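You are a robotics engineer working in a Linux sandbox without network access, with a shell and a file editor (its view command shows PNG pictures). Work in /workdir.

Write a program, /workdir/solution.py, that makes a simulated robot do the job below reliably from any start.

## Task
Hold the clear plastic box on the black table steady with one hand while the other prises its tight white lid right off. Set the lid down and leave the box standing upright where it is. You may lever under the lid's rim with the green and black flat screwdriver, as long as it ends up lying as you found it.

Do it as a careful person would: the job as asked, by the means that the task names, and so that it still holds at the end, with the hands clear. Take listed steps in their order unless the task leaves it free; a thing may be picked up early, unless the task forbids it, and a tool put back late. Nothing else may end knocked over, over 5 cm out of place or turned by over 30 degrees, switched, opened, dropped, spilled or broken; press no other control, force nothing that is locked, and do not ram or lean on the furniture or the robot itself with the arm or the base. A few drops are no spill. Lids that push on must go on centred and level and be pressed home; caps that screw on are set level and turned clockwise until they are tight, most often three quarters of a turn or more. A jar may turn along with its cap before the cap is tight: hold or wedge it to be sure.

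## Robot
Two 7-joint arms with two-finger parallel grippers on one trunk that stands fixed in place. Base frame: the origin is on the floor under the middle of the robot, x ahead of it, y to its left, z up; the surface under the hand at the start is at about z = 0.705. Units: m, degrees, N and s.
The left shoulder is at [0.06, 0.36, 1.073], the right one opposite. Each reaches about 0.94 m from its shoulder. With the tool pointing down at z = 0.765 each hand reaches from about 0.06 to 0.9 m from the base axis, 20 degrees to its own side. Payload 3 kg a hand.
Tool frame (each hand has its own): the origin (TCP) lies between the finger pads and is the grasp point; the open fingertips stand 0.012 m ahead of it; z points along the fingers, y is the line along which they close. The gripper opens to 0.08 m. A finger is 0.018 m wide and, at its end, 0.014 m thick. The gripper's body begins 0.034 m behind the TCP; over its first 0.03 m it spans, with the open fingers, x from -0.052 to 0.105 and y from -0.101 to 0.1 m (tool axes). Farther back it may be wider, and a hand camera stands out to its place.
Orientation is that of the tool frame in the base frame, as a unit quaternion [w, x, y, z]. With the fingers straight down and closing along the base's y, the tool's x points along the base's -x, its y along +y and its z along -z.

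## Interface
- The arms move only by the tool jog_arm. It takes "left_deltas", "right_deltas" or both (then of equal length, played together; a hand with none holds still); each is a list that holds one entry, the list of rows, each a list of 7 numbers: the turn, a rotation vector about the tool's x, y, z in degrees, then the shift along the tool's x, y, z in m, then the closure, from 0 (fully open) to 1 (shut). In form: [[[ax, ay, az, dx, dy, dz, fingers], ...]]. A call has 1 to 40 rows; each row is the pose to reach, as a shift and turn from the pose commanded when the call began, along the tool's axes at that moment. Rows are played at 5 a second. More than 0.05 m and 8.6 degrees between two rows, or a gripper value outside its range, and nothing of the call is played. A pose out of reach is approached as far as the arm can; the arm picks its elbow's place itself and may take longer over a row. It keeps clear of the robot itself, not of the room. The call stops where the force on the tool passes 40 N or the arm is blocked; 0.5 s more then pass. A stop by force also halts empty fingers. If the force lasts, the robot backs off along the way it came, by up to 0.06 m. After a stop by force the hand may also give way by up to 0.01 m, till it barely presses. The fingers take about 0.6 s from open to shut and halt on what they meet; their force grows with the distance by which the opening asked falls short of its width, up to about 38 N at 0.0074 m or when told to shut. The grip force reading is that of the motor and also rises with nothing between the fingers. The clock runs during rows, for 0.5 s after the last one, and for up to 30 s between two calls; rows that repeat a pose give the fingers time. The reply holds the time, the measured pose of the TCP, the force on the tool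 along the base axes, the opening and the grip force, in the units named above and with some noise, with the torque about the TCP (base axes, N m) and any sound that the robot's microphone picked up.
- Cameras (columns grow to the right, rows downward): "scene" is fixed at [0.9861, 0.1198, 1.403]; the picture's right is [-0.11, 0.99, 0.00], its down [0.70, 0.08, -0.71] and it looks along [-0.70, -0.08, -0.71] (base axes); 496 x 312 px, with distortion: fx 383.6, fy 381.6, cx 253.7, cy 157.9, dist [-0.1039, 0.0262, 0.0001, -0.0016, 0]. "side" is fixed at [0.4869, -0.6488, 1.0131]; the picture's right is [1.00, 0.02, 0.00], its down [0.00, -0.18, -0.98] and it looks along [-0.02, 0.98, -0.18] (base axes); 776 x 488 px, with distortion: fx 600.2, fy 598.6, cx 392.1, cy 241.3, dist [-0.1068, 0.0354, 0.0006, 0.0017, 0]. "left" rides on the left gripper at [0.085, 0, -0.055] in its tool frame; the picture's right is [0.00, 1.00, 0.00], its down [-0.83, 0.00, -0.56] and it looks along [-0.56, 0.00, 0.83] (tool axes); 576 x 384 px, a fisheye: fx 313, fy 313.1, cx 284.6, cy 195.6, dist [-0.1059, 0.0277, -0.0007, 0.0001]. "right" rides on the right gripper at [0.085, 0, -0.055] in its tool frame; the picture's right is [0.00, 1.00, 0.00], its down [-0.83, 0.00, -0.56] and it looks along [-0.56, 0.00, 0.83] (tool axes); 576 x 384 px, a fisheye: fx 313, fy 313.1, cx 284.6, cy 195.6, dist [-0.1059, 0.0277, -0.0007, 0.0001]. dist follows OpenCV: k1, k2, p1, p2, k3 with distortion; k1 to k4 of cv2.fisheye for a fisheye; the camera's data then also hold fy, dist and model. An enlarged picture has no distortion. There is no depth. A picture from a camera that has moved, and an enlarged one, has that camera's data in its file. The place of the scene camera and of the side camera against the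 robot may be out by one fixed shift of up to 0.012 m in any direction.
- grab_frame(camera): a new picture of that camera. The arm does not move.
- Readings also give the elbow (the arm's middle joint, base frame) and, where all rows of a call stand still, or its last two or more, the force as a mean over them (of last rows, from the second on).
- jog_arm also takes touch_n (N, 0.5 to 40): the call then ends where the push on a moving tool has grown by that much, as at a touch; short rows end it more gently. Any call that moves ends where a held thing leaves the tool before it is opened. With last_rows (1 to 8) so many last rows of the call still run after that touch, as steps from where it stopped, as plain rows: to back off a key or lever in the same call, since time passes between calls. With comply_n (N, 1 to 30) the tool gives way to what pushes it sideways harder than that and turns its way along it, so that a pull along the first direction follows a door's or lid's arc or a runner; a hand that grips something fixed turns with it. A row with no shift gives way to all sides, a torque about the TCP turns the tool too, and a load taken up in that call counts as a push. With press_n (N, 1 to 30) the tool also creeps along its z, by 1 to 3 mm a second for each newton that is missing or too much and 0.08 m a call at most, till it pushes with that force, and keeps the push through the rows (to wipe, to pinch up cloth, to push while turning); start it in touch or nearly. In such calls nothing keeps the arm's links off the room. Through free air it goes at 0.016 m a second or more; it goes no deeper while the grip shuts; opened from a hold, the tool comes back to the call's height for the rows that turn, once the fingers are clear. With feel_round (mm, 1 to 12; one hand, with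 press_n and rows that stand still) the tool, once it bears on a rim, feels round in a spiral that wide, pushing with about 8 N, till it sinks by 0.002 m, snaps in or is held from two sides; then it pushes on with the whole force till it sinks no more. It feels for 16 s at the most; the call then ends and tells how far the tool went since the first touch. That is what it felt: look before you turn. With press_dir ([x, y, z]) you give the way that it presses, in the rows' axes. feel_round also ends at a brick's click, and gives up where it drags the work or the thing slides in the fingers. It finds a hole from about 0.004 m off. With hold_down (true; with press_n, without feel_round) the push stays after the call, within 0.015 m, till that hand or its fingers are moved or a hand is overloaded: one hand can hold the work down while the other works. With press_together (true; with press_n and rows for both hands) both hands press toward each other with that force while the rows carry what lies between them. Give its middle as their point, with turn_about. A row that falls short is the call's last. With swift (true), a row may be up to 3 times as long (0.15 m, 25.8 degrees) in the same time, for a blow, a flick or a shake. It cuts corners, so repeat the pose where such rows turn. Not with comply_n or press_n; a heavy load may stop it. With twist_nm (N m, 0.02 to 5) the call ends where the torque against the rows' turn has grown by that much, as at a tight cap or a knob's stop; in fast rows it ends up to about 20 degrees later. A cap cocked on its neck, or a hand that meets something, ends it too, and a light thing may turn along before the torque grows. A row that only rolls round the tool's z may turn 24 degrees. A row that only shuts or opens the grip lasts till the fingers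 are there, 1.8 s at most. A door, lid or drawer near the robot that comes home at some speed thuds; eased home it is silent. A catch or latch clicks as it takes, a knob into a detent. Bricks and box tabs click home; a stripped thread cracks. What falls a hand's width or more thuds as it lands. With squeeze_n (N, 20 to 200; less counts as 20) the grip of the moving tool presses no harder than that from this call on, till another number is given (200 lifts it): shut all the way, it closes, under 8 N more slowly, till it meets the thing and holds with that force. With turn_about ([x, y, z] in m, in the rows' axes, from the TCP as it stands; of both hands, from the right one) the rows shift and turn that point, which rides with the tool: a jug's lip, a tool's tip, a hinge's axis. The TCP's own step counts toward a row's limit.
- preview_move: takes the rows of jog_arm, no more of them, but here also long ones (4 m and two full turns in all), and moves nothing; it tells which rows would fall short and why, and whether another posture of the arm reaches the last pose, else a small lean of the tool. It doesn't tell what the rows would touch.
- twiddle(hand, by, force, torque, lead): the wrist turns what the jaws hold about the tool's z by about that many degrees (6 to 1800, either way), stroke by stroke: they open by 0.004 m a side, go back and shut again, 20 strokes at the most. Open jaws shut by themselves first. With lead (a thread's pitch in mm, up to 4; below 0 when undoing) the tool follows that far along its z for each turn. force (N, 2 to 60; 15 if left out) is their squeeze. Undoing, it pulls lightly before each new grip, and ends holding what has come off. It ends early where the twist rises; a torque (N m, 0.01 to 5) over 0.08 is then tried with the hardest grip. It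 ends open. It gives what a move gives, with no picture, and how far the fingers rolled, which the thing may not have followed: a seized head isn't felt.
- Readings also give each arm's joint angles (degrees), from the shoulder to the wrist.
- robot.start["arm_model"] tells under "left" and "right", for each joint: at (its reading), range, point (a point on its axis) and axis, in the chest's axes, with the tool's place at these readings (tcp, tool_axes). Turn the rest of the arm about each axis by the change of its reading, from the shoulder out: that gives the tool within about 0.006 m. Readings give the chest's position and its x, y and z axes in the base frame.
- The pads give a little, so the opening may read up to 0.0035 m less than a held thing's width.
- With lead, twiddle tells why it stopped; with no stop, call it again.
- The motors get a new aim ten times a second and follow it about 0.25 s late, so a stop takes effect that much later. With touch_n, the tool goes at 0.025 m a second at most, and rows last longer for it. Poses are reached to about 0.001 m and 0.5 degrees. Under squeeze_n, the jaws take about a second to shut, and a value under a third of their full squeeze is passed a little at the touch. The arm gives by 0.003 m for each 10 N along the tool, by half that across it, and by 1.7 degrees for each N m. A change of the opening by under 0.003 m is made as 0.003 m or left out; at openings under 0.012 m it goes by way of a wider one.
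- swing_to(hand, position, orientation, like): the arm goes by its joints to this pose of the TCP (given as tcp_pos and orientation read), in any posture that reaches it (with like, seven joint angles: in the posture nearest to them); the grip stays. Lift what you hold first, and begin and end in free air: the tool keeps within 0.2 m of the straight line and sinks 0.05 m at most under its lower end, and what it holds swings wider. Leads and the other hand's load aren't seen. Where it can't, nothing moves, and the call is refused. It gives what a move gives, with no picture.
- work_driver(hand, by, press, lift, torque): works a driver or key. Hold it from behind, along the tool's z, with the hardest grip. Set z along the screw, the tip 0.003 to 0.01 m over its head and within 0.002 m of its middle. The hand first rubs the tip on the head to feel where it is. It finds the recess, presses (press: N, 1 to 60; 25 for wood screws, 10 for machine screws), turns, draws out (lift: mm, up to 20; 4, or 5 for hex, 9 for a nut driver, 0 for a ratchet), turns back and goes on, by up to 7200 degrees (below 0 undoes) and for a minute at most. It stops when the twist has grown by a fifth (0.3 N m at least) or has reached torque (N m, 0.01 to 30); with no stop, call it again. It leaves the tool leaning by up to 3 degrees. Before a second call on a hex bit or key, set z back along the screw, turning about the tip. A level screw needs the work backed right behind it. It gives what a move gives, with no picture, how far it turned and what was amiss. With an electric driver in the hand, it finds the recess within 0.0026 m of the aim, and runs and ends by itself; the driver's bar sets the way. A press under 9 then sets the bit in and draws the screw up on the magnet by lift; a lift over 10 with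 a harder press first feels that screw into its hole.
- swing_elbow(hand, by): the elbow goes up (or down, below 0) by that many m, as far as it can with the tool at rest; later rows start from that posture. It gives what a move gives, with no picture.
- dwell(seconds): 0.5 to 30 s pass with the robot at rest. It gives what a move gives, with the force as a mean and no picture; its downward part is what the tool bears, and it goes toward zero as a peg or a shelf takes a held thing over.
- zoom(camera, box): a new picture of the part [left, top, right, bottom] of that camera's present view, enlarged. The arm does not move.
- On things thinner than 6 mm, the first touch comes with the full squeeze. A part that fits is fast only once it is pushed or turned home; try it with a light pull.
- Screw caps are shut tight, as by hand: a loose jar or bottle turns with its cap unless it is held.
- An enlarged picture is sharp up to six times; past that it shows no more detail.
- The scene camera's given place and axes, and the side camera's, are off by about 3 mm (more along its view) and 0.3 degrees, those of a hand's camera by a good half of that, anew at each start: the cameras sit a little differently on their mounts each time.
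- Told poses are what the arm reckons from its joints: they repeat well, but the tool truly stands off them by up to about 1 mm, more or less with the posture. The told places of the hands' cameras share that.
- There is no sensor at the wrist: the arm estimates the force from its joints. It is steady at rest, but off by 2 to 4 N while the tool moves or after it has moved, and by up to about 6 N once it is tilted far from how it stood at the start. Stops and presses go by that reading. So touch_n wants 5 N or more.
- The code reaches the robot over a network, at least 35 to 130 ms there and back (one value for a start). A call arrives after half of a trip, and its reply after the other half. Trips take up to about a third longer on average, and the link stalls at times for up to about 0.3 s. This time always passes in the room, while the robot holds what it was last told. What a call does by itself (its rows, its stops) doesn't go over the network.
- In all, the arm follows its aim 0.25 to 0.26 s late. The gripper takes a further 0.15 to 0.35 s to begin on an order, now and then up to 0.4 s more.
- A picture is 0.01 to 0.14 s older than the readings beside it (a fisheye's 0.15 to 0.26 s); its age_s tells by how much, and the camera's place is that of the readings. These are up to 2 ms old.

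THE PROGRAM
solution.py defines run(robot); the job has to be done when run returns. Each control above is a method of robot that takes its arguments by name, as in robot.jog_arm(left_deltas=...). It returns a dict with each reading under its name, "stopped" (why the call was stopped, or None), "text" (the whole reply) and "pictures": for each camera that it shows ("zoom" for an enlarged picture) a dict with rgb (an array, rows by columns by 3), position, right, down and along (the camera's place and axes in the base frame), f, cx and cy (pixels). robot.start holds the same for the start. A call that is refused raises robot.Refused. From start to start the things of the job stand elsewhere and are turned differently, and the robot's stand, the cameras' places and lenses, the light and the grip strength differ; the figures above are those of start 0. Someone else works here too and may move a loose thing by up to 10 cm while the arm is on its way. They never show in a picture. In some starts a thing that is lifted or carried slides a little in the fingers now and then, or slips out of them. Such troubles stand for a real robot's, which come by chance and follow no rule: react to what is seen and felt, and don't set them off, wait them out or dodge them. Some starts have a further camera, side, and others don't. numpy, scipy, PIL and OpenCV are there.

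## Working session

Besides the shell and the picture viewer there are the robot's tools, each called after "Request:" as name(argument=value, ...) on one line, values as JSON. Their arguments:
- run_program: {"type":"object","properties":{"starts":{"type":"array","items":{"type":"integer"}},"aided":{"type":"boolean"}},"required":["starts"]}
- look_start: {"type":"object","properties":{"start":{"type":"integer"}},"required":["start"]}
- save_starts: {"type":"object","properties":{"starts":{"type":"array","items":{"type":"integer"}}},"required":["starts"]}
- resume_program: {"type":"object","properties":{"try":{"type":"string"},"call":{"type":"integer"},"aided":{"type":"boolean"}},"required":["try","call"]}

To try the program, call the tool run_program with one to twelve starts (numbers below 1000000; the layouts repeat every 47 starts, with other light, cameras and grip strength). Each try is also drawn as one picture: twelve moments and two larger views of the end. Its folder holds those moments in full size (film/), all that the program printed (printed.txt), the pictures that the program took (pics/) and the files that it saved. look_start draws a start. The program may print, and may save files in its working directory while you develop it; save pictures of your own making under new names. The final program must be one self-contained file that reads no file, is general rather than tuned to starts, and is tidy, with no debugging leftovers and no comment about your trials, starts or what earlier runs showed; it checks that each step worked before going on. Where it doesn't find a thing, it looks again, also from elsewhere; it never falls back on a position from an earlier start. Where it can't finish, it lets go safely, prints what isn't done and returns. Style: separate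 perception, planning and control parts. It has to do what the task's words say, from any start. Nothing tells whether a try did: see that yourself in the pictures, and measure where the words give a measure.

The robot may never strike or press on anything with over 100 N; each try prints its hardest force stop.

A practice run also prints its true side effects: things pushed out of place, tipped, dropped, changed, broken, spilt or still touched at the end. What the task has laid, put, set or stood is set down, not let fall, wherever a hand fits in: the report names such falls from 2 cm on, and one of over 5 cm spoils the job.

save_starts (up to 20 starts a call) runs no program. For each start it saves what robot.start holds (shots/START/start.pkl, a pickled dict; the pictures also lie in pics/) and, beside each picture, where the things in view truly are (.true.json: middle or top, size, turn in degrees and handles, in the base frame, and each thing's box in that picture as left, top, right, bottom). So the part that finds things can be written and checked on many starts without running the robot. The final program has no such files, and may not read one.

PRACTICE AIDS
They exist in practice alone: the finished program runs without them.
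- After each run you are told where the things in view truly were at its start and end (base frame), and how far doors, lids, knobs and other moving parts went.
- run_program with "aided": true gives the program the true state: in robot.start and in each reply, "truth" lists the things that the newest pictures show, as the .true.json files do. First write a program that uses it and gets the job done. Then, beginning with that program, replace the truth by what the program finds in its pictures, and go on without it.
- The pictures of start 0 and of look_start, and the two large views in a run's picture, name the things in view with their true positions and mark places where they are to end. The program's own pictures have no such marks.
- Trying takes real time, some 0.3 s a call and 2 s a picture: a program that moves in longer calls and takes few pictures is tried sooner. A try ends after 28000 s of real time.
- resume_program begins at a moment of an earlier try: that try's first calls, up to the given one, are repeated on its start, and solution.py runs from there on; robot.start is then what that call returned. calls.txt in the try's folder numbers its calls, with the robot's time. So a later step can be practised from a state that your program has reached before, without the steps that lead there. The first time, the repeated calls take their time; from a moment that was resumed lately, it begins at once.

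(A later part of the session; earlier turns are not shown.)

View /workdir/m_scene.png

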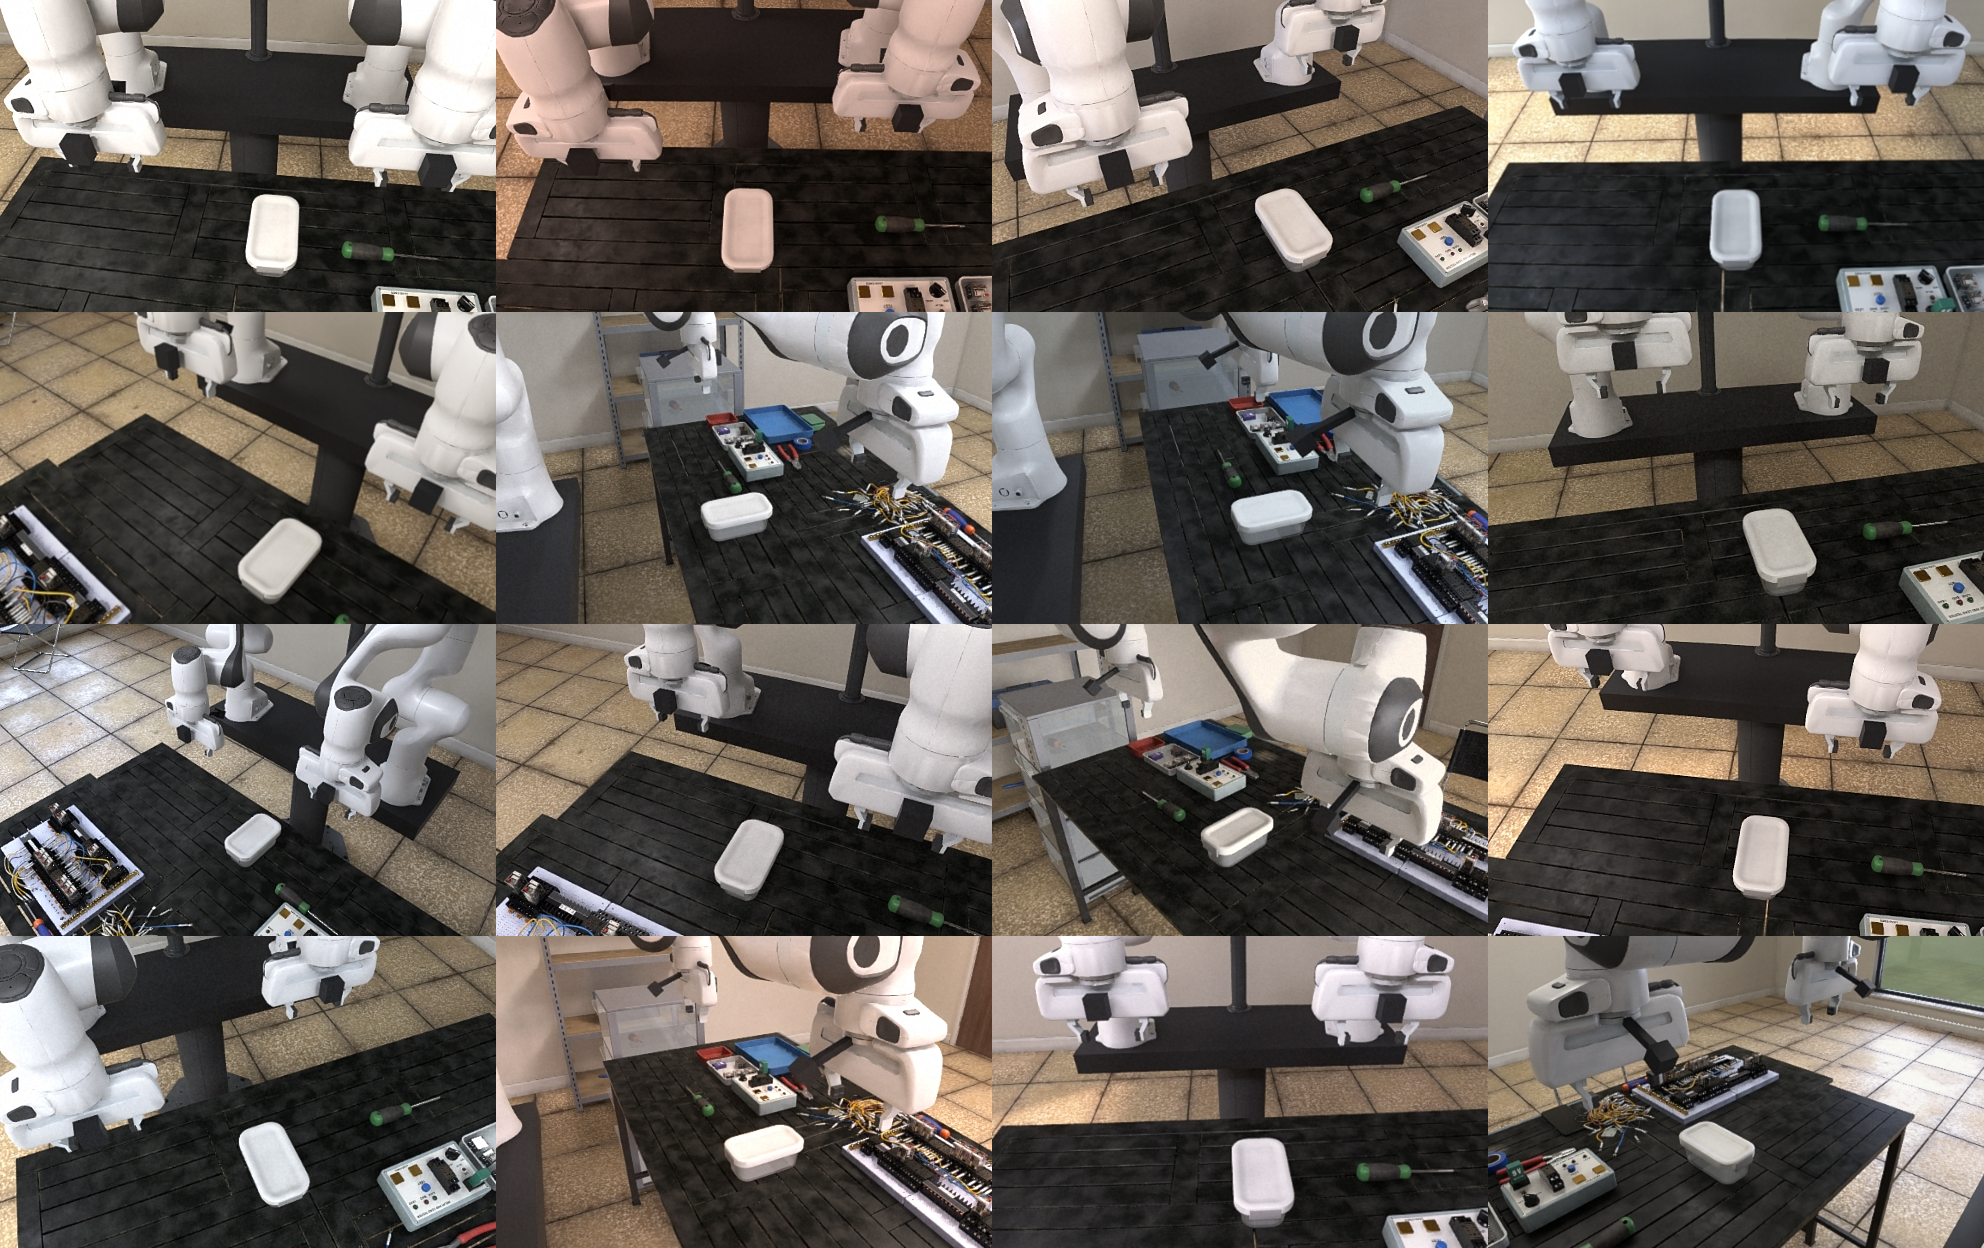

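```bash
cd /workdir; cat > solution.py <<'E'
import numpy as np, cv2
from PIL import Image
def proj(p,P):
    d=np.array(P)-p['position']
    x,y,z=d@p['right'],d@p['down'],d@p['along']
    return p['cx']+p['f']*x/z,p['cy']+p['f']*y/z
def run(robot):
    s=robot.start
    print(s.keys())
    T={t['name']:t for t in s['truth']} if isinstance(s['truth'],list) else s['truth']
    print(T['lid'],T['lidded parts box'])
    c=np.array(T['lid']['centre'])
    for cam in ['side','scene']:
        p=s['pictures'][cam]
        for nm,P,w in [('all',c+[0,0,-0.02],0.13),('far',c+[0.07,0,-0.02],0.06),('near',c+[-0.07,0,-0.02],0.06)]:
            u,v=proj(p,P); r=p['f']*w/np.linalg.norm(P-p['position'])
            o=robot.zoom(camera=cam,box=[int(u-r),int(v-r*.63),int(u+r),int(v+r*.63)])
            z=o['pictures']['zoom']
            print(cam,nm,z['rgb'].shape,{k:v for k,v in z.items() if k!='rgb'})
            Image.fromarray(z['rgb']).save(f'z_{cam}_{nm}.png')
    print(o['text'])
E
```

```text
(no output)
```

Request:
run_program(starts=[0,5], aided=true)

```text
start 0: the program ran to its end; ended at 1 s after 6 calls; force stops 0; side effects: none; picture: runs/003_start0/film.png
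truly, at the start (base frame, m): lidded parts box middle [0.545, 0.1, 0.735], turned -180.0 degrees; right brass pad middle [0.666, 0.316, 0.749], slid to 0.0 (shut 0.0, open 0.0); left brass pad middle [0.666, 0.36, 0.749], slid to 0.0 (shut 0.0, open 0.0); test button middle [0.706, 0.357, 0.752], slid to -0.0 (shut 0.0, open 0.003); tester relay base middle [0.7, 0.402, 0.76], slid to 0.0 (shut 0.0, open 0.0); flat screwdriver middle [0.55, 0.35, 0.72], turned 90.0 degrees; tester dial middle [0.666, 0.454, 0.757], turned to 0.0 degrees (shut 0.0, open 80.0); nine volt battery middle [0.736, 0.452, 0.773], turned 90.0 degrees; relay tester middle [0.7, 0.39, 0.726], turned 90.0 degrees; lid middle [0.545, 0.1, 0.764], turned -180.0 degrees; board wire middle [0.833, -0.131, 0.77], turned 90.0 degrees; plug-in relay middle [0.835, -0.183, 0.767], turned 90.0 degrees; battery holder middle [0.736, 0.452, 0.753], slid to 0.0 (shut 0.0, open 0.0); short clear terminal cover middle [0.821, -0.127, 0.75], turned 90.0 degrees; yellow wire length middle [0.845, -0.104, 0.767], turned to 0.0 degrees (shut 0.0, open 110.0); black wire length middle [0.853, -0.146, 0.762], turned to -0.0 degrees (shut 0.0, open 110.0)
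truly, at the end (base frame, m): lidded parts box middle [0.545, 0.1, 0.735], turned -180.0 degrees; right brass pad middle [0.666, 0.316, 0.749], slid to 0.0 (shut 0.0, open 0.0); left brass pad middle [0.666, 0.36, 0.749], slid to 0.0 (shut 0.0, open 0.0); test button middle [0.706, 0.357, 0.752], slid to -0.0 (shut 0.0, open 0.003); tester relay base middle [0.7, 0.402, 0.76], slid to 0.0 (shut 0.0, open 0.0); flat screwdriver middle [0.55, 0.35, 0.72], turned 90.0 degrees; tester dial middle [0.666, 0.454, 0.757], turned to 0.0 degrees (shut 0.0, open 80.0); nine volt battery middle [0.736, 0.452, 0.773], turned 90.0 degrees; relay tester middle [0.7, 0.39, 0.726], turned 90.0 degrees; lid middle [0.545, 0.1, 0.764], turned -180.0 degrees; board wire middle [0.833, -0.131, 0.77], turned 90.0 degrees; plug-in relay middle [0.835, -0.183, 0.767], turned 90.0 degrees; battery holder middle [0.736, 0.452, 0.753], slid to 0.0 (shut 0.0, open 0.0); short clear terminal cover middle [0.821, -0.127, 0.75], turned 90.0 degrees; yellow wire length middle [0.845, -0.104, 0.767], turned to 0.0 degrees (shut 0.0, open 110.0); black wire length middle [0.853, -0.146, 0.762], turned to -0.0 degrees (shut 0.0, open 110.0)
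truly, parts that move: right brass pad slides from 0 (shut) to 0 (open) mm: 0 at the start, 0 to 0 on the way, 0 at the end; left brass pad slides from 0 (shut) to 0 (open) mm: 0 at the start, 0 to 0 on the way, 0 at the end; test button slides from 0 (shut) to 3 (open) mm: -0 at the start, -0 to -0 on the way, -0 at the end; tester relay base slides from 0 (shut) to 0 (open) mm: 0 at the start, 0 to 0 on the way, 0 at the end; tester dial turns from 0 (shut) to 80 (open) degrees: 0 at the start, 0 to 0 on the way, 0 at the end; battery holder slides from 0 (shut) to 0 (open) mm: 0 at the start, 0 to 0 on the way, 0 at the end; yellow wire length turns from 0 (shut) to 110 (open) degrees: 0 at the start, 0 to 0 on the way, 0 at the end; black wire length turns from 0 (shut) to 110 (open) degrees: -0 at the start, -0 to -0 on the way, -0 at the end
dict_keys(['stopped', 'text', 'time_s', 'left_tcp_pos', 'left_orientation', 'left_ft_force', 'left_wrist_torque', 'left_gripper_width', 'left_finger_force', 'left_joint angles', 'left_elbow', 'right_tcp_pos', 'right_orientation', 'right_ft_force', 'right_wrist_torque', 'right_gripper_width', 'right_finger_force', 'right_joint angles', 'right_elbow', 'chest position', 'chest axes', 'truth', 'pictures', 'arm_model'])
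{'name': 'lid', 'centre': [0.545, 0.1, 0.764], 'size': [0.17, 0.098, 0.017], 'yaw': -180.0, 'tilt': 0, 'foot_top_z': [0.756, 0.773]} {'name': 'lidded parts box', 'centre': [0.545, 0.1, 0.735], 'size': [0.162, 0.09, 0.061], 'yaw': -180.0, 'tilt': 0, 'foot_top_z': [0.705, 0.766]}
side all (487, 776, 3) {'position': array([ 0.4869, -0.6488,  1.0131]), 'right': array([0.9999, 0.016 , 0.    ]), 'down': array([ 0.0029, -0.1788, -0.9839]), 'along': array([-0.0157,  0.9838, -0.1788]), 'f': 2333.2, 'cx': 179.6, 'cy': -151.2, 'age_s': 0.081}
side far (487, 776, 3) {'position': array([ 0.4869, -0.6488,  1.0131]), 'right': array([0.9999, 0.016 , 0.    ]), 'down': array([ 0.0029, -0.1788, -0.9839]), 'along': array([-0.0157,  0.9838, -0.1788]), 'f': 5021.6, 'cx': -513.1, 'cy': -603.2, 'age_s': 0.085}
side near (487, 776, 3) {'position': array([ 0.4869, -0.6488,  1.0131]), 'right': array([0.9999, 0.016 , 0.    ]), 'down': array([ 0.0029, -0.1788, -0.9839]), 'along': array([-0.0157,  0.9838, -0.1788]), 'f': 5066.9, 'cx': 393.8, 'cy': -599.1, 'age_s': 0.09}
scene all (312, 496, 3) {'position': array([0.9861, 0.1198, 1.403 ]), 'right': array([-0.1106,  0.9939,  0.    ]), 'down': array([ 0.7011,  0.078 , -0.7088]), 'along': array([-0.7044, -0.0784, -0.7054]), 'f': 1475.2, 'cx': 193.4, 'cy': -143.7, 'age_s': 0.108}
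scene far (312, 496, 3) {'position': array([0.9861, 0.1198, 1.403 ]), 'right': array([-0.1106,  0.9939,  0.    ]), 'down': array([ 0.7011,  0.078 , -0.7088]), 'along': array([-0.7044, -0.0784, -0.7054]), 'f': 2956.8, 'cx': 162.8, 'cy': -686.4, 'age_s': 0.082}
scene near (312, 496, 3) {'position': array([0.9861, 0.1198, 1.403 ]), 'right': array([-0.1106,  0.9939,  0.    ]), 'down': array([ 0.7011,  0.078 , -0.7088]), 'along': array([-0.7044, -0.0784, -0.7054]), 'f': 3374.0, 'cx': 98.9, 'cy': -284.4, 'age_s': 0.089}
8.80 times; it has an f, cx and cy of its own

start 5: the program ran to its end; ended at 1 s after 6 calls; force stops 0; side effects: none; picture: runs/003_start5/film.png
truly, at the start (base frame, m): lidded parts box middle [0.553, 0.15, 0.735], turned -180.0 degrees; right brass pad middle [0.674, 0.366, 0.749], slid to 0.0 (shut 0.0, open 0.0); left brass pad middle [0.674, 0.41, 0.749], slid to 0.0 (shut 0.0, open 0.0); flat screwdriver middle [0.6, 0.4, 0.72], turned 90.0 degrees; tester relay base middle [0.708, 0.452, 0.76], slid to 0.0 (shut 0.0, open 0.0); tester dial middle [0.674, 0.504, 0.757], turned to 0.0 degrees (shut 0.0, open 80.0); test button middle [0.714, 0.407, 0.752], slid to -0.0 (shut 0.0, open 0.003); lid middle [0.553, 0.15, 0.764], turned -180.0 degrees; nine volt battery middle [0.744, 0.502, 0.773], turned 90.0 degrees; relay tester middle [0.708, 0.44, 0.726], turned 90.0 degrees; plug-in relay middle [0.885, -0.133, 0.767], turned 90.0 degrees; battery holder middle [0.744, 0.502, 0.753], slid to 0.0 (shut 0.0, open 0.0); long clear terminal cover middle [0.867, -0.255, 0.75], turned 90.0 degrees; blue wire length middle [0.902, -0.171, 0.767], turned to -0.0 degrees (shut 0.0, open 110.0); board wire middle [0.906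, -0.209, 0.766], turned 90.0 degrees; plug-in relay middle [0.885, -0.321, 0.767], turned 90.0 degrees
truly, at the end (base frame, m): lidded parts box middle [0.553, 0.15, 0.735], turned -180.0 degrees; right brass pad middle [0.674, 0.366, 0.749], slid to 0.0 (shut 0.0, open 0.0); left brass pad middle [0.674, 0.41, 0.749], slid to 0.0 (shut 0.0, open 0.0); flat screwdriver middle [0.6, 0.4, 0.72], turned 90.0 degrees; tester relay base middle [0.708, 0.452, 0.76], slid to 0.0 (shut 0.0, open 0.0); tester dial middle [0.674, 0.504, 0.757], turned to 0.0 degrees (shut 0.0, open 80.0); test button middle [0.714, 0.407, 0.752], slid to -0.0 (shut 0.0, open 0.003); lid middle [0.553, 0.15, 0.764], turned -180.0 degrees; nine volt battery middle [0.744, 0.502, 0.773], turned 90.0 degrees; relay tester middle [0.708, 0.44, 0.726], turned 90.0 degrees; plug-in relay middle [0.885, -0.133, 0.767], turned 90.0 degrees; battery holder middle [0.744, 0.502, 0.753], slid to 0.0 (shut 0.0, open 0.0); long clear terminal cover middle [0.867, -0.255, 0.75], turned 90.0 degrees; blue wire length middle [0.902, -0.171, 0.767], turned to -0.0 degrees (shut 0.0, open 110.0); board wire middle [0.906, -0.209, 0.766], turned 90.0 degrees; plug-in relay middle [0.885, -0.321, 0.767], turned 90.0 degrees
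truly, parts that move: right brass pad slides from 0 (shut) to 0 (open) mm: 0 at the start, 0 to 0 on the way, 0 at the end; left brass pad slides from 0 (shut) to 0 (open) mm: 0 at the start, 0 to 0 on the way, 0 at the end; tester relay base slides from 0 (shut) to 0 (open) mm: 0 at the start, 0 to 0 on the way, 0 at the end; tester dial turns from 0 (shut) to 80 (open) degrees: 0 at the start, 0 to 0 on the way, 0 at the end; test button slides from 0 (shut) to 3 (open) mm: -0 at the start, -0 to -0 on the way, -0 at the end; battery holder slides from 0 (shut) to 0 (open) mm: 0 at the start, 0 to 0 on the way, 0 at the end; blue wire length turns from 0 (shut) to 110 (open) degrees: -0 at the start, -0 to -0 on the way, -0 at the end
dict_keys(['stopped', 'text', 'time_s', 'left_tcp_pos', 'left_orientation', 'left_ft_force', 'left_wrist_torque', 'left_gripper_width', 'left_finger_force', 'left_joint angles', 'left_elbow', 'right_tcp_pos', 'right_orientation', 'right_ft_force', 'right_wrist_torque', 'right_gripper_width', 'right_finger_force', 'right_joint angles', 'right_elbow', 'chest position', 'chest axes', 'truth', 'pictures', 'arm_model'])
{'name': 'lid', 'centre': [0.553, 0.15, 0.764], 'size': [0.17, 0.098, 0.017], 'yaw': -180.0, 'tilt': 0, 'foot_top_z': [0.756, 0.773]} {'name': 'lidded parts box', 'centre': [0.553, 0.15, 0.735], 'size': [0.162, 0.09, 0.061], 'yaw': -180.0, 'tilt': 0, 'foot_top_z': [0.705, 0.766]}
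side all (487, 776, 3) {'position': array([ 1.2605, -0.0485,  1.0644]), 'right': array([0.1462, 0.9893, 0.    ]), 'down': array([ 0.2214, -0.0327, -0.9746]), 'along': array([-0.9642,  0.1424, -0.2238]), 'f': 2320.3, 'cx': 109.6, 'cy': -204.4, 'age_s': 0.049}
side far (487, 776, 3) {'position': array([ 1.2605, -0.0485,  1.0644]), 'right': array([0.1462, 0.9893, 0.    ]), 'down': array([ 0.2214, -0.0327, -0.9746]), 'along': array([-0.9642,  0.1424, -0.2238]), 'f': 4577.4, 'cx': -277.6, 'cy': -818.4, 'age_s': 0.047}
side near (487, 776, 3) {'position': array([ 1.2605, -0.0485,  1.0644]), 'right': array([0.1462, 0.9893, 0.    ]), 'down': array([ 0.2214, -0.0327, -0.9746]), 'along': array([-0.9642,  0.1424, -0.2238]), 'f': 5510.8, 'cx': -146.2, 'cy': -623.0, 'age_s': 0.045}
scene all (312, 496, 3) {'position': array([ 0.3276, -0.5706,  1.33  ]), 'right': array([ 0.9431, -0.3326,  0.    ]), 'down': array([-0.1698, -0.4815, -0.8598]), 'along': array([ 0.2859,  0.8109, -0.5106]), 'f': 1815.1, 'cx': 303.5, 'cy': -71.9, 'age_s': 0.088}
scene far (312, 496, 3) {'position': array([ 0.3276, -0.5706,  1.33  ]), 'right': array([ 0.9431, -0.3326,  0.    ]), 'down': array([-0.1698, -0.4815, -0.8598]), 'along': array([ 0.2859,  0.8109, -0.5106]), 'f': 3939.5, 'cx': 95.2, 'cy': -279.8, 'age_s': 0.079}
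scene near (312, 496, 3) {'position': array([ 0.3276, -0.5706,  1.33  ]), 'right': array([ 0.9431, -0.3326,  0.    ]), 'down': array([-0.1698, -0.4815, -0.8598]), 'along': array([ 0.2859,  0.8109, -0.5106]), 'f': 3799.2, 'cx': 638.0, 'cy': -380.0, 'age_s': 0.05}
9.90 times; it has an f, cx and cy of its own
```

```bash
cd /workdir; ls -R runs/003_start0; python3 -c "
from PIL import Image
W=Image.new('RGB',(2*776,3*487))
for k,n in enumerate(['all','far','near']):
    W.paste(Image.open(f'runs/003_start0/z_side_{n}.png'),(0,k*487))
    W.paste(Image.open(f'runs/003_start5/z_side_{n}.png'),(776,k*487))
W.save('m.png')
W=Image.new('RGB',(2*496,3*312))
for k,n in enumerate(['all','far','near']):
    W.paste(Image.open(f'runs/003_start0/z_scene_{n}.png'),(0,k*312))
    W.paste(Image.open(f'runs/003_start5/z_scene_{n}.png'),(496,k*312))
W.save('m2.png')
"
```

```text
runs/003_start0:
calls.txt
film
film.png
pics
printed.txt
solution.py
z_scene_all.png
z_scene_far.png
z_scene_near.png
z_side_all.png
z_side_far.png
z_side_near.png

runs/003_start0/film:
00_0s.png
01_0s.png
02_0s.png
03_0s.png
04_0s.png
05_0s.png
06_1s.png
07_1s.png
08_1s.png
09_1s.png
10_1s.png
11_1s.png

runs/003_start0/pics:
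000_left.json
000_left.png
000_right.json
000_right.png
000_scene.json
000_scene.png
000_side.json
000_side.png
001_zoom.json
001_zoom.png
002_zoom.json
002_zoom.png
003_zoom.json
003_zoom.png
004_zoom.json
004_zoom.png
005_zoom.json
005_zoom.png
006_zoom.json
006_zoom.png
```

View /workdir/m.png

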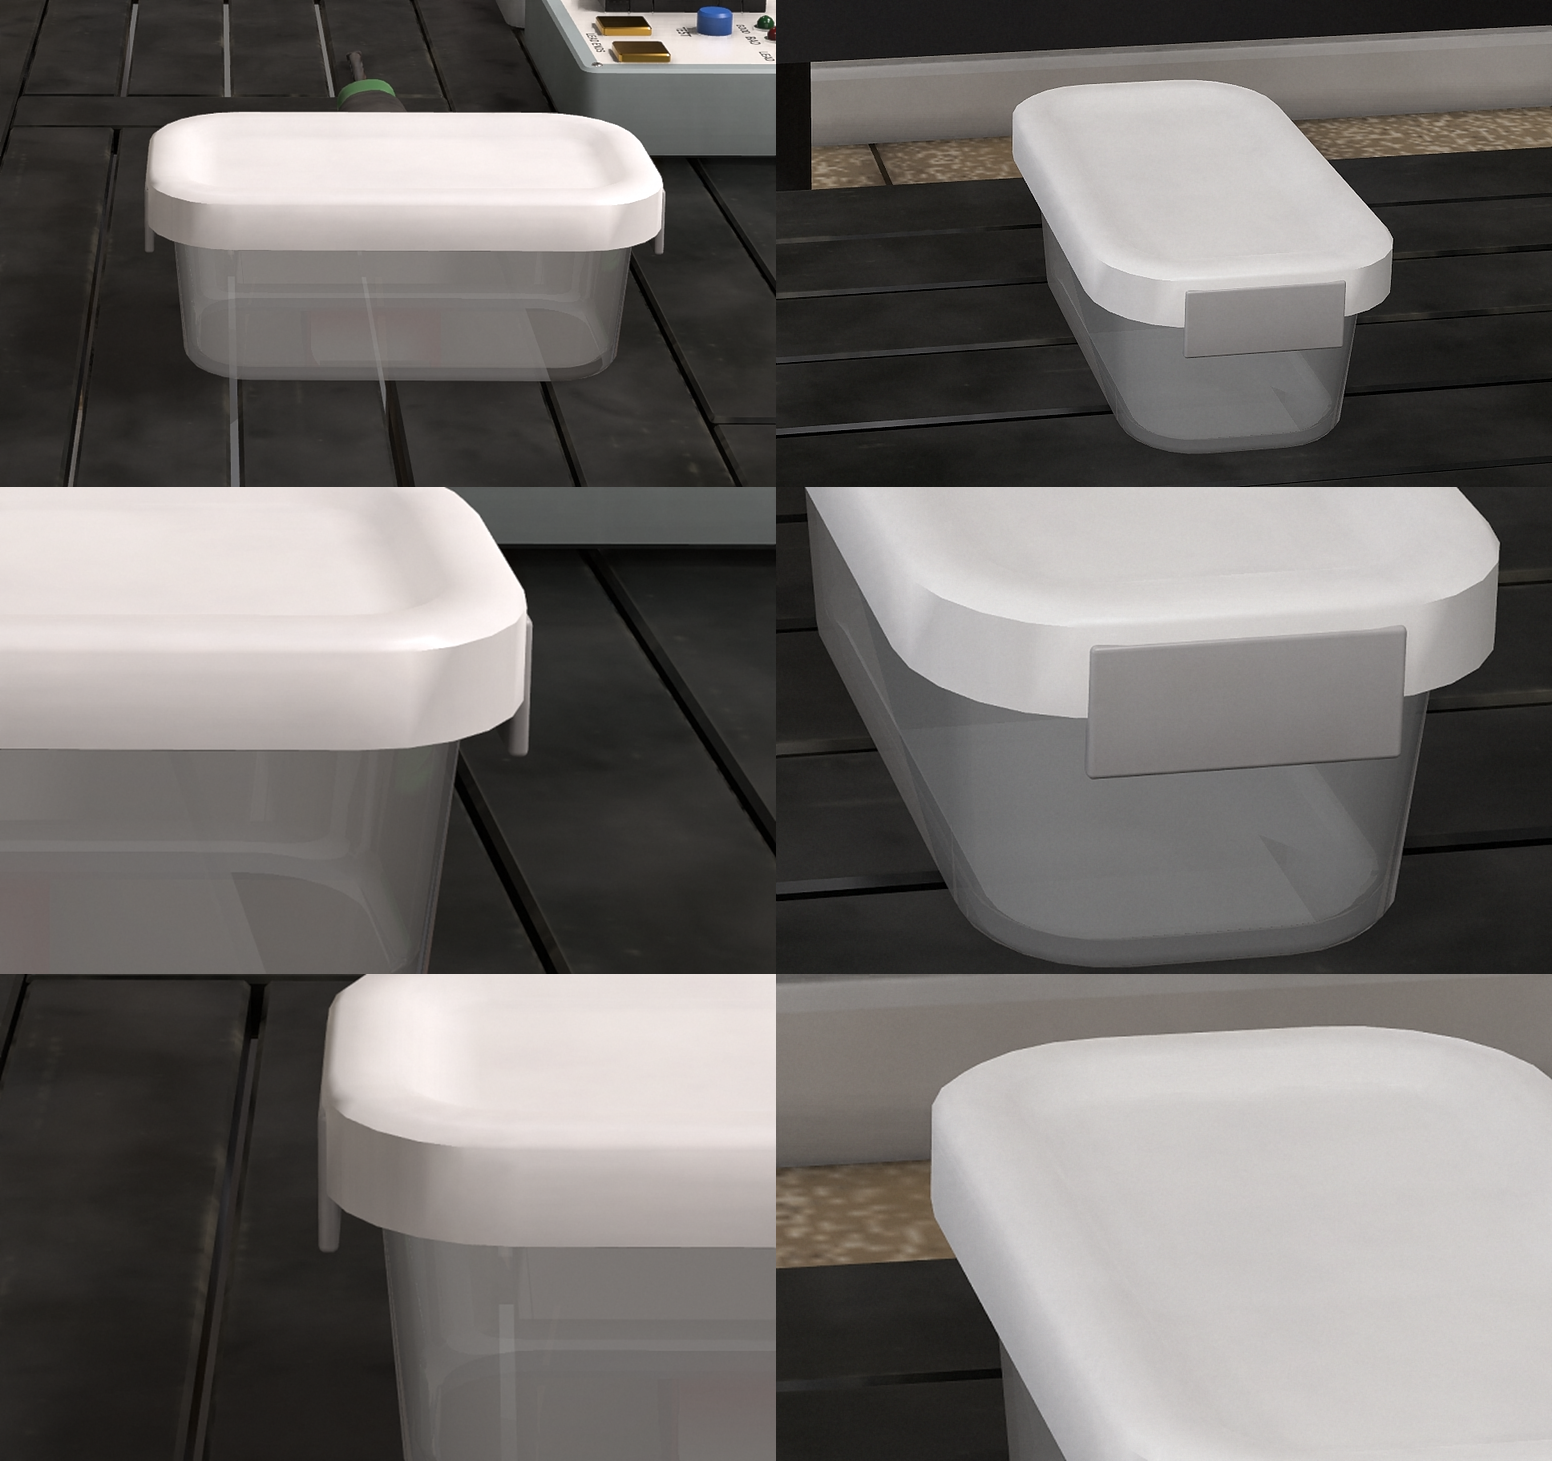

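View /workdir/m2.png

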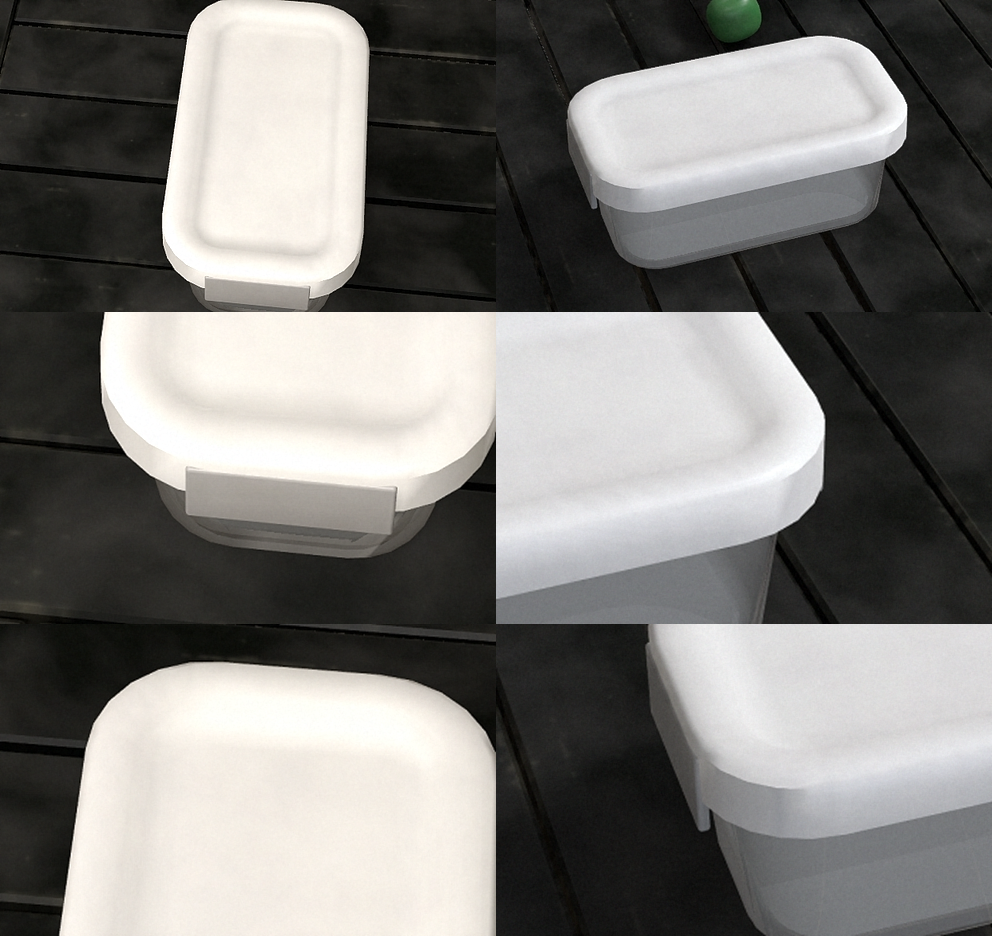

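```bash
cd /workdir; cat > meas.py <<'E'
import json,numpy as np
def ray(p,u,v):
    d=np.array(p['right'])*(u-p['cx'])/p['f']+np.array(p['down'])*(v-p['cy'])/p['f']+np.array(p['along'])
    return np.array(p['position']),d
def hit(p,u,v,ax,val):
    o,d=ray(p,u,v); return o+d*(val-o[ax])/d[ax]
p=json.load(open('runs/003_start0/pics/001_zoom.json'))
c=np.array([0.545,0.1,0])
for n,u,v,ax,val in [('skirt bottom',400,251,1,0.051),('skirt top',400,205,1,0.051),('foot',400,380,2,0.705),('lid L',147,160,2,0.77),('lid R',663,165,2,0.77),('wallL top',175,245,1,0.08),('wallR top',631,245,1,0.08),('wallL bot',185,355,1,0.085),('wallR bot',617,355,1,0.085),('flap',150,252,1,0.075),('far top',400,112,2,0.773)]:
    print(n,np.round(hit(p,u,v,ax,val)-c,4))
p=json.load(open('runs/003_start5/pics/002_zoom.json'))
c=np.array([0.553,0.15,0])
for n,u,v,ax,val in [('flapTL',1090-776,647-487,0,0.639),('flapBL',1088-776,778-487,0,0.639),('flapBR',1400-776,755-487,0,0.639),('lidR',1497-776,600-487,0,0.615),('wallR top',1428-776,695-487,0,0.61),('wallR bot',1392-776,905-487,0,0.605),('wallL bot',950-776,905-487,0,0.605),('skirtbot',1080-776,717-487,0,0.638),('foot',1200-776,960-487,2,0.705)]:
    print(n,np.round(hit(p,u,v,ax,val)-c,4))
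E
python3 meas.py; cat runs/003_start0/calls.txt
```

```text
skirt bottom [ 0.     -0.049   0.7577]
skirt top [-2.000e-04 -4.900e-02  7.728e-01]
foot [ 0.0026 -0.0263  0.705 ]
lid L [-0.0811  0.0037  0.77  ]
lid R [0.0913 0.0011 0.77  ]
wallL top [-0.0712 -0.02    0.7487]
wallR top [ 0.0777 -0.02    0.7496]
wallL bot [-0.068  -0.015   0.7085]
wallR bot [ 0.0753 -0.015   0.7095]
flap [-0.0793 -0.025   0.7481]
far top [0.0074 0.0508 0.773 ]
flapTL [ 0.086  -0.0163  0.7653]
flapBL [ 0.086  -0.016   0.7438]
flapBR [0.086  0.0335 0.744 ]
lidR [0.062  0.0573 0.7573]
wallR top [0.057  0.0485 0.7392]
wallR bot [0.052  0.046  0.6999]
wallL bot [ 0.052  -0.0282  0.7057]
skirtbot [ 0.085  -0.0172  0.7535]
foot [0.0739 0.0067 0.705 ]
1 0.1 s zoom
2 0.3 s zoom
3 0.6 s zoom
4 0.9 s zoom
5 1.0 s zoom
6 1.2 s zoom
```

```bash
cd /workdir; mkdir -p dev; cat > dev/lib.py <<'E'
import numpy as np, cv2
from PIL import Image
from scipy.spatial.transform import Rotation as Rot
np.set_printoptions(precision=4,suppress=True,linewidth=160)
def unit(v):
    v=np.asarray(v,float); return v/np.linalg.norm(v)
def q2R(q): return Rot.from_quat([q[1],q[2],q[3],q[0]]).as_matrix()
def R2q(R):
    x,y,z,w=Rot.from_matrix(R).as_quat(); return [float(w),float(x),float(y),float(z)]
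def frame(z,x):
    z=unit(z); x=np.asarray(x,float); x=unit(x-z*(x@z)); return np.column_stack([x,np.cross(z,x),z])
def sd(a): return np.sin(np.radians(a))
def cd(a): return np.cos(np.radians(a))
class Bot:
    def __init__(s,robot):
        s.r=robot; s.last=robot.start; s.n=0
        s.grip={h:float(np.clip(1-robot.start[h+'_gripper_width']/0.08,0,1)) for h in ('left','right')}
        s.cmd={h:s.pose(h) for h in ('left','right')}
    def pose(s,h): return np.array(s.last[h+'_tcp_pos']),q2R(s.last[h+'_orientation'])
    def show(s,tag=''):
        o=s.last
        print(f"[{tag}] t={o['time_s']} stop={o['stopped']}")
        for h in ('left','right'):
            print('   ',h[0],np.array(o[h+'_tcp_pos']),'F',np.array(o[h+'_ft_force']),'T',np.array(o[h+'_wrist_torque']),'w',o[h+'_gripper_width'],'g',o[h+'_finger_force'])
        if o.get('truth'): s.tr()
    def tr(s):
        for t in s.last.get('truth',[]):
            if t['name'] in('lid','lidded parts box'): print('      ',t['name'][:7],t['centre'],'yaw',t['yaw'],'tilt',t['tilt'],t['foot_top_z'])
    def truth(s,n):
        return [t for t in s.last['truth'] if t['name']==n][0]
    def rows(s,h,poses):
        p0,R0=s.cmd[h]
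        return [[*map(float,np.degrees(Rot.from_matrix(R0.T@R).as_rotvec())),*map(float,R0.T@(p-p0)),float(g)] for p,R,g in poses]
    def line(s,h,p=None,R=None,g=None,step=0.04,turn=8,n=None):
        p0,R0=s.cmd[h]; p=p0 if p is None else np.asarray(p,float); R=R0 if R is None else R
        g=s.grip[h] if g is None else g
        rv=Rot.from_matrix(R0.T@R).as_rotvec()
        n=n or int(max(1,np.ceil(np.linalg.norm(p-p0)/step),np.ceil(np.degrees(np.linalg.norm(rv))/turn)))
        return [(p0+(p-p0)*k/n,R0@Rot.from_rotvec(rv*k/n).as_matrix(),g) for k in range(1,n+1)]
    def play(s,h,poses,**kw):
        for i in range(0,len(poses),40):
            ch=poses[i:i+40]
            s.last=s.r.jog_arm(**{h+'_deltas':[s.rows(h,ch)]},**kw)
            s.grip[h]=ch[-1][2]
            if s.last['stopped'] or 'press_n' in kw:
                s.cmd[h]=s.pose(h); break
            s.cmd[h]=ch[-1][:2]
        return s.last
    def move(s,h,p=None,R=None,g=None,step=0.04,turn=8,n=None,**kw):
        return s.play(h,s.line(h,p,R,g,step,turn,n),**kw)
    def swing(s,h,p,R,like=None):
        kw={} if like is None else {'like':list(map(float,like))}
        s.last=s.r.swing_to(hand=h,position=list(map(float,p)),orientation=R2q(R),**kw); s.cmd[h]=s.pose(h); return s.last
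    def snap(s,cam,P,w,name):
        p=s.r.start['pictures'][cam] if cam in('side','scene') else None
        d=np.array(P)-p['position']; x,y,z=d@p['right'],d@p['down'],d@p['along']
        u,v=p['cx']+p['f']*x/z,p['cy']+p['f']*y/z; r=p['f']*w/z
        H,W=p['rgb'].shape[:2]
        o=s.r.zoom(camera=cam,box=[int(max(0,u-r)),int(max(0,v-r*.63)),int(min(W,u+r)),int(min(H,v+r*.63))])
        Image.fromarray(o['pictures']['zoom']['rgb']).save(name+'.png')
        if 'truth' in o:
            s.last=dict(s.last,truth=o['truth']); s.tr()
    def grab(s,cam,name):
        o=s.r.grab_frame(camera=cam); Image.fromarray(o['pictures'][cam]['rgb']).save(name+'.png')
        if 'truth' in o:
            s.last=dict(s.last,truth=o['truth']); s.tr()
        return o['pictures'][cam]
E
cat > dev/kin.py <<'E'
import numpy as np,pickle
from scipy.spatial.transform import Rotation as Rot
from scipy.optimize import least_squares
S=pickle.load(open('/workdir/shots/0/start.pkl','rb'))
AM=S['arm_model']; CH=np.array(S['chest position'])
def fk(h,q,pts=False):
    m=AM[h]; R=np.eye(3); t=np.zeros(3); P=[]
    for a,p,q0,qi in zip(m['axis'],m['point'],m['at'],q):
        a=np.array(a);p=np.array(p)
        P.append(R@p+t+CH)
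        Ri=Rot.from_rotvec(a/np.linalg.norm(a)*np.radians(qi-q0)).as_matrix()
        t=R@(p-Ri@p)+t; R=R@Ri
    out=R@np.array(m['tcp'])+t+CH, R@np.array(m['tool_axes']).T
    return (*out,np.array(P)) if pts else out
def ik(h,p,R,q0,w=0.0005):
    rg=np.array(AM[h]['range'])
    mid=rg.mean(1); half=(rg[:,1]-rg[:,0])/2
    def f(q):
        pp,RR=fk(h,q)
        return np.r_[(pp-p)*10,Rot.from_matrix(RR@R.T).as_rotvec()*2,0.02*((q-mid)/half)**3]
    r=least_squares(f,np.clip(q0,rg[:,0]+1,rg[:,1]-1),bounds=(rg[:,0],rg[:,1]))
    return r.x,np.linalg.norm(r.fun[:6]),np.min(half-abs(r.x-mid))
E
cat > dev/t1.py <<'E'
import sys; sys.path.insert(0,'/workdir/dev')
from kin import *; from lib import *
rng=np.random.default_rng(0)
for bx,by in [(0.526,0.1),(0.54,0.15),(0.58,-0.04),(0.68,-0.086),(0.68,0.07)]:
  for pitch in (25,40):
    R=frame([cd(pitch),0,-sd(pitch)],[0,0,1]); p=np.array([bx-0.06,by,0.735])
    for q0 in ([4,5,2,122,0,52,-170],[30,10,30,140,-60,0,-150],[30,10,30,140,-60,0,100],[50,30,0,140,-90,30,90]):
        q,e,m=ik('left',p,R,np.array(q0,float))
        if e<0.01: print(bx,by,pitch,np.round(q),round(e,3),round(m),np.round(fk('left',q,1)[2][[3,4]],2).tolist())
E
python3 dev/t1.py
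```

```text
0.526 0.1 25 [ 115.   88.  -44.  143.   34.  -33. -102.] 0.001 0 [[-0.02, 0.05, 1.03], [0.27, 0.19, 0.81]]
0.526 0.1 25 [  82.   44.  -32.  137. -128.   46.   11.] 0.0 36 [[0.14, 0.1, 1.25], [0.31, 0.08, 0.9]]
0.526 0.1 25 [  82.   44.  -32.  137. -128.   46.   11.] 0.0 36 [[0.14, 0.1, 1.25], [0.31, 0.08, 0.9]]
0.526 0.1 25 [  82.   44.  -32.  137. -128.   46.   11.] 0.0 36 [[0.14, 0.1, 1.25], [0.31, 0.08, 0.9]]
0.526 0.1 40 [  51.   33.  -11.  136. -134.   38.   -5.] 0.0 30 [[0.22, 0.18, 1.29], [0.36, 0.11, 0.94]]
0.526 0.1 40 [  51.   33.  -11.  136. -134.   38.   -5.] 0.0 30 [[0.22, 0.18, 1.29], [0.36, 0.11, 0.94]]
0.526 0.1 40 [  51.   33.  -11.  136. -134.   38.   -5.] 0.0 30 [[0.22, 0.18, 1.29], [0.36, 0.11, 0.94]]
0.526 0.1 40 [  51.   33.  -11.  136. -134.   38.   -5.] 0.0 30 [[0.22, 0.18, 1.29], [0.36, 0.11, 0.94]]
0.54 0.15 25 [  80.   45.  -34.  140. -136.   47.   18.] 0.0 28 [[0.15, 0.1, 1.25], [0.33, 0.12, 0.9]]
0.54 0.15 25 [  80.   45.  -34.  140. -136.   47.   18.] 0.0 28 [[0.15, 0.1, 1.25], [0.33, 0.12, 0.9]]
0.54 0.15 25 [  80.   45.  -34.  140. -136.   47.   18.] 0.0 28 [[0.15, 0.1, 1.25], [0.33, 0.12, 0.9]]
0.54 0.15 40 [  36.   31.   -4.  140. -143.   41.   -5.] 0.0 21 [[0.25, 0.23, 1.3], [0.38, 0.16, 0.94]]
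0.54 0.15 40 [  36.   31.   -4.  140. -143.   41.   -5.] 0.0 21 [[0.25, 0.23, 1.3], [0.38, 0.16, 0.94]]
0.54 0.15 40 [  36.   31.   -4.  140. -143.   41.   -5.] 0.0 21 [[0.25, 0.23, 1.3], [0.38, 0.16, 0.94]]
0.58 -0.04 25 [ 104.   86.  -42.  104.   92.  -22. -174.] 0.001 11 [[0.04, 0.04, 1.03], [0.3, -0.03, 0.74]]
0.58 -0.04 25 [  78.   51.  -28.  114. -111.   38.   -9.] 0.0 48 [[0.16, 0.08, 1.22], [0.37, -0.03, 0.9]]
0.58 -0.04 25 [  78.   51.  -28.  114. -111.   38.   -9.] 0.0 48 [[0.16, 0.08, 1.22], [0.37, -0.03, 0.9]]
0.58 -0.04 25 [  78.   51.  -28.  114. -111.   38.   -9.] 0.0 48 [[0.16, 0.08, 1.22], [0.37, -0.03, 0.9]]
0.58 -0.04 40 [ 101.   72.  -47.  122.   24.  -14. -119.] 0.0 19 [[0.06, 0.04, 1.12], [0.33, 0.04, 0.84]]
0.58 -0.04 40 [  64.   45.  -20.  113. -109.   26.  -22.] 0.0 54 [[0.21, 0.12, 1.24], [0.41, -0.01, 0.93]]
0.58 -0.04 40 [  64.   45.  -20.  113. -109.   26.  -22.] 0.0 54 [[0.21, 0.12, 1.24], [0.41, -0.01, 0.93]]
0.58 -0.04 40 [  64.   45.  -20.  113. -109.   26.  -22.] 0.0 54 [[0.21, 0.12, 1.24], [0.41, -0.01, 0.93]]
0.68 -0.086 25 [  65.   60.  -25.   92. -106.   32.  -22.] 0.0 39 [[0.22, 0.09, 1.17], [0.47, -0.05, 0.9]]
0.68 -0.086 25 [  65.   60.  -25.   92. -106.   32.  -22.] 0.0 39 [[0.22, 0.09, 1.17], [0.47, -0.05, 0.9]]
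0.68 -0.086 25 [  65.   60.  -25.   92. -106.   32.  -22.] 0.0 39 [[0.22, 0.09, 1.17], [0.47, -0.05, 0.9]]
0.68 -0.086 25 [  65.   60.  -25.   92. -106.   32.  -22.] 0.0 39 [[0.22, 0.09, 1.17], [0.47, -0.05, 0.9]]
0.68 -0.086 40 [ 53.  56. -15.  92. -97.  23. -42.] 0.0 43 [[0.26, 0.13, 1.19], [0.5, -0.03, 0.92]]
0.68 -0.086 40 [ 53.  56. -15.  92. -97.  23. -42.] 0.0 43 [[0.26, 0.13, 1.19], [0.5, -0.03, 0.92]]
0.68 -0.086 40 [ 53.  56. -15.  92. -97.  23. -42.] 0.0 43 [[0.26, 0.13, 1.19], [0.5, -0.03, 0.92]]
0.68 -0.086 40 [ 53.  56. -15.  92. -97.  23. -42.] 0.0 43 [[0.26, 0.13, 1.19], [0.5, -0.03, 0.92]]
0.68 0.07 25 [  88.   87.  -49.  118.   32.  -32. -121.] 0.001 1 [[0.13, 0.04, 1.04], [0.41, 0.15, 0.78]]
0.68 0.07 25 [  63.   52.  -29.  112. -134.   35.    3.] 0.0 30 [[0.23, 0.12, 1.21], [0.47, 0.07, 0.9]]
0.68 0.07 25 [  63.   52.  -29.  112. -134.   35.    3.] 0.0 30 [[0.23, 0.12, 1.21], [0.47, 0.07, 0.9]]
0.68 0.07 25 [  63.   52.  -29.  112. -134.   35.    3.] 0.0 30 [[0.23, 0.12, 1.21], [0.47, 0.07, 0.9]]
0.68 0.07 40 [  77.   70.  -44.  121.   10.  -27. -122.] 0.0 6 [[0.19, 0.06, 1.13], [0.43, 0.14, 0.83]]
0.68 0.07 40 [  32.   45.   -3.  110. -131.   29.  -23.] 0.0 33 [[0.3, 0.21, 1.24], [0.51, 0.1, 0.93]]
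0.68 0.07 40 [  32.   45.   -3.  110. -131.   29.  -23.] 0.0 33 [[0.3, 0.21, 1.24], [0.51, 0.1, 0.93]]
0.68 0.07 40 [  32.   45.   -3.  110. -131.   29.  -23.] 0.0 33 [[0.3, 0.21, 1.24], [0.51, 0.1, 0.93]]
```

```bash
cd /workdir; cat > dev/e1.py <<'E'
def run(robot):
    B=Bot(robot)
    c=np.array(B.truth('lid')['centre']); bx,by=c[:2]
    pitch=30
    R=frame([cd(pitch),0,-sd(pitch)],[0,0,1])
    o=B.swing('left',[bx-0.14,by,0.86],R,like=[70,42,-25,135,-130,44,5]); print(o['text'], o['pictures'].keys())
    o=B.move('left',[bx-0.125,by,0.738],R); print(o['text'],o['pictures'].keys())
    B.snap('side',[bx-0.1,by,0.78],0.16,'a0')
    for i,d in enumerate([0.09,0.08,0.075,0.07,0.065,0.06,0.055]):
        B.move('left',[bx-d,by,0.738],R,step=0.005); B.show(d)
        B.snap('side',[bx-0.07,by,0.76],0.08,f'b{i}')
    B.grab('left','c0')
    B.move('left',g=1); B.show('grip')
    B.snap('side',[bx-0.07,by,0.76],0.08,f'c1')
E
cat dev/lib.py dev/e1.py > solution.py
```

```text
(no output)
```

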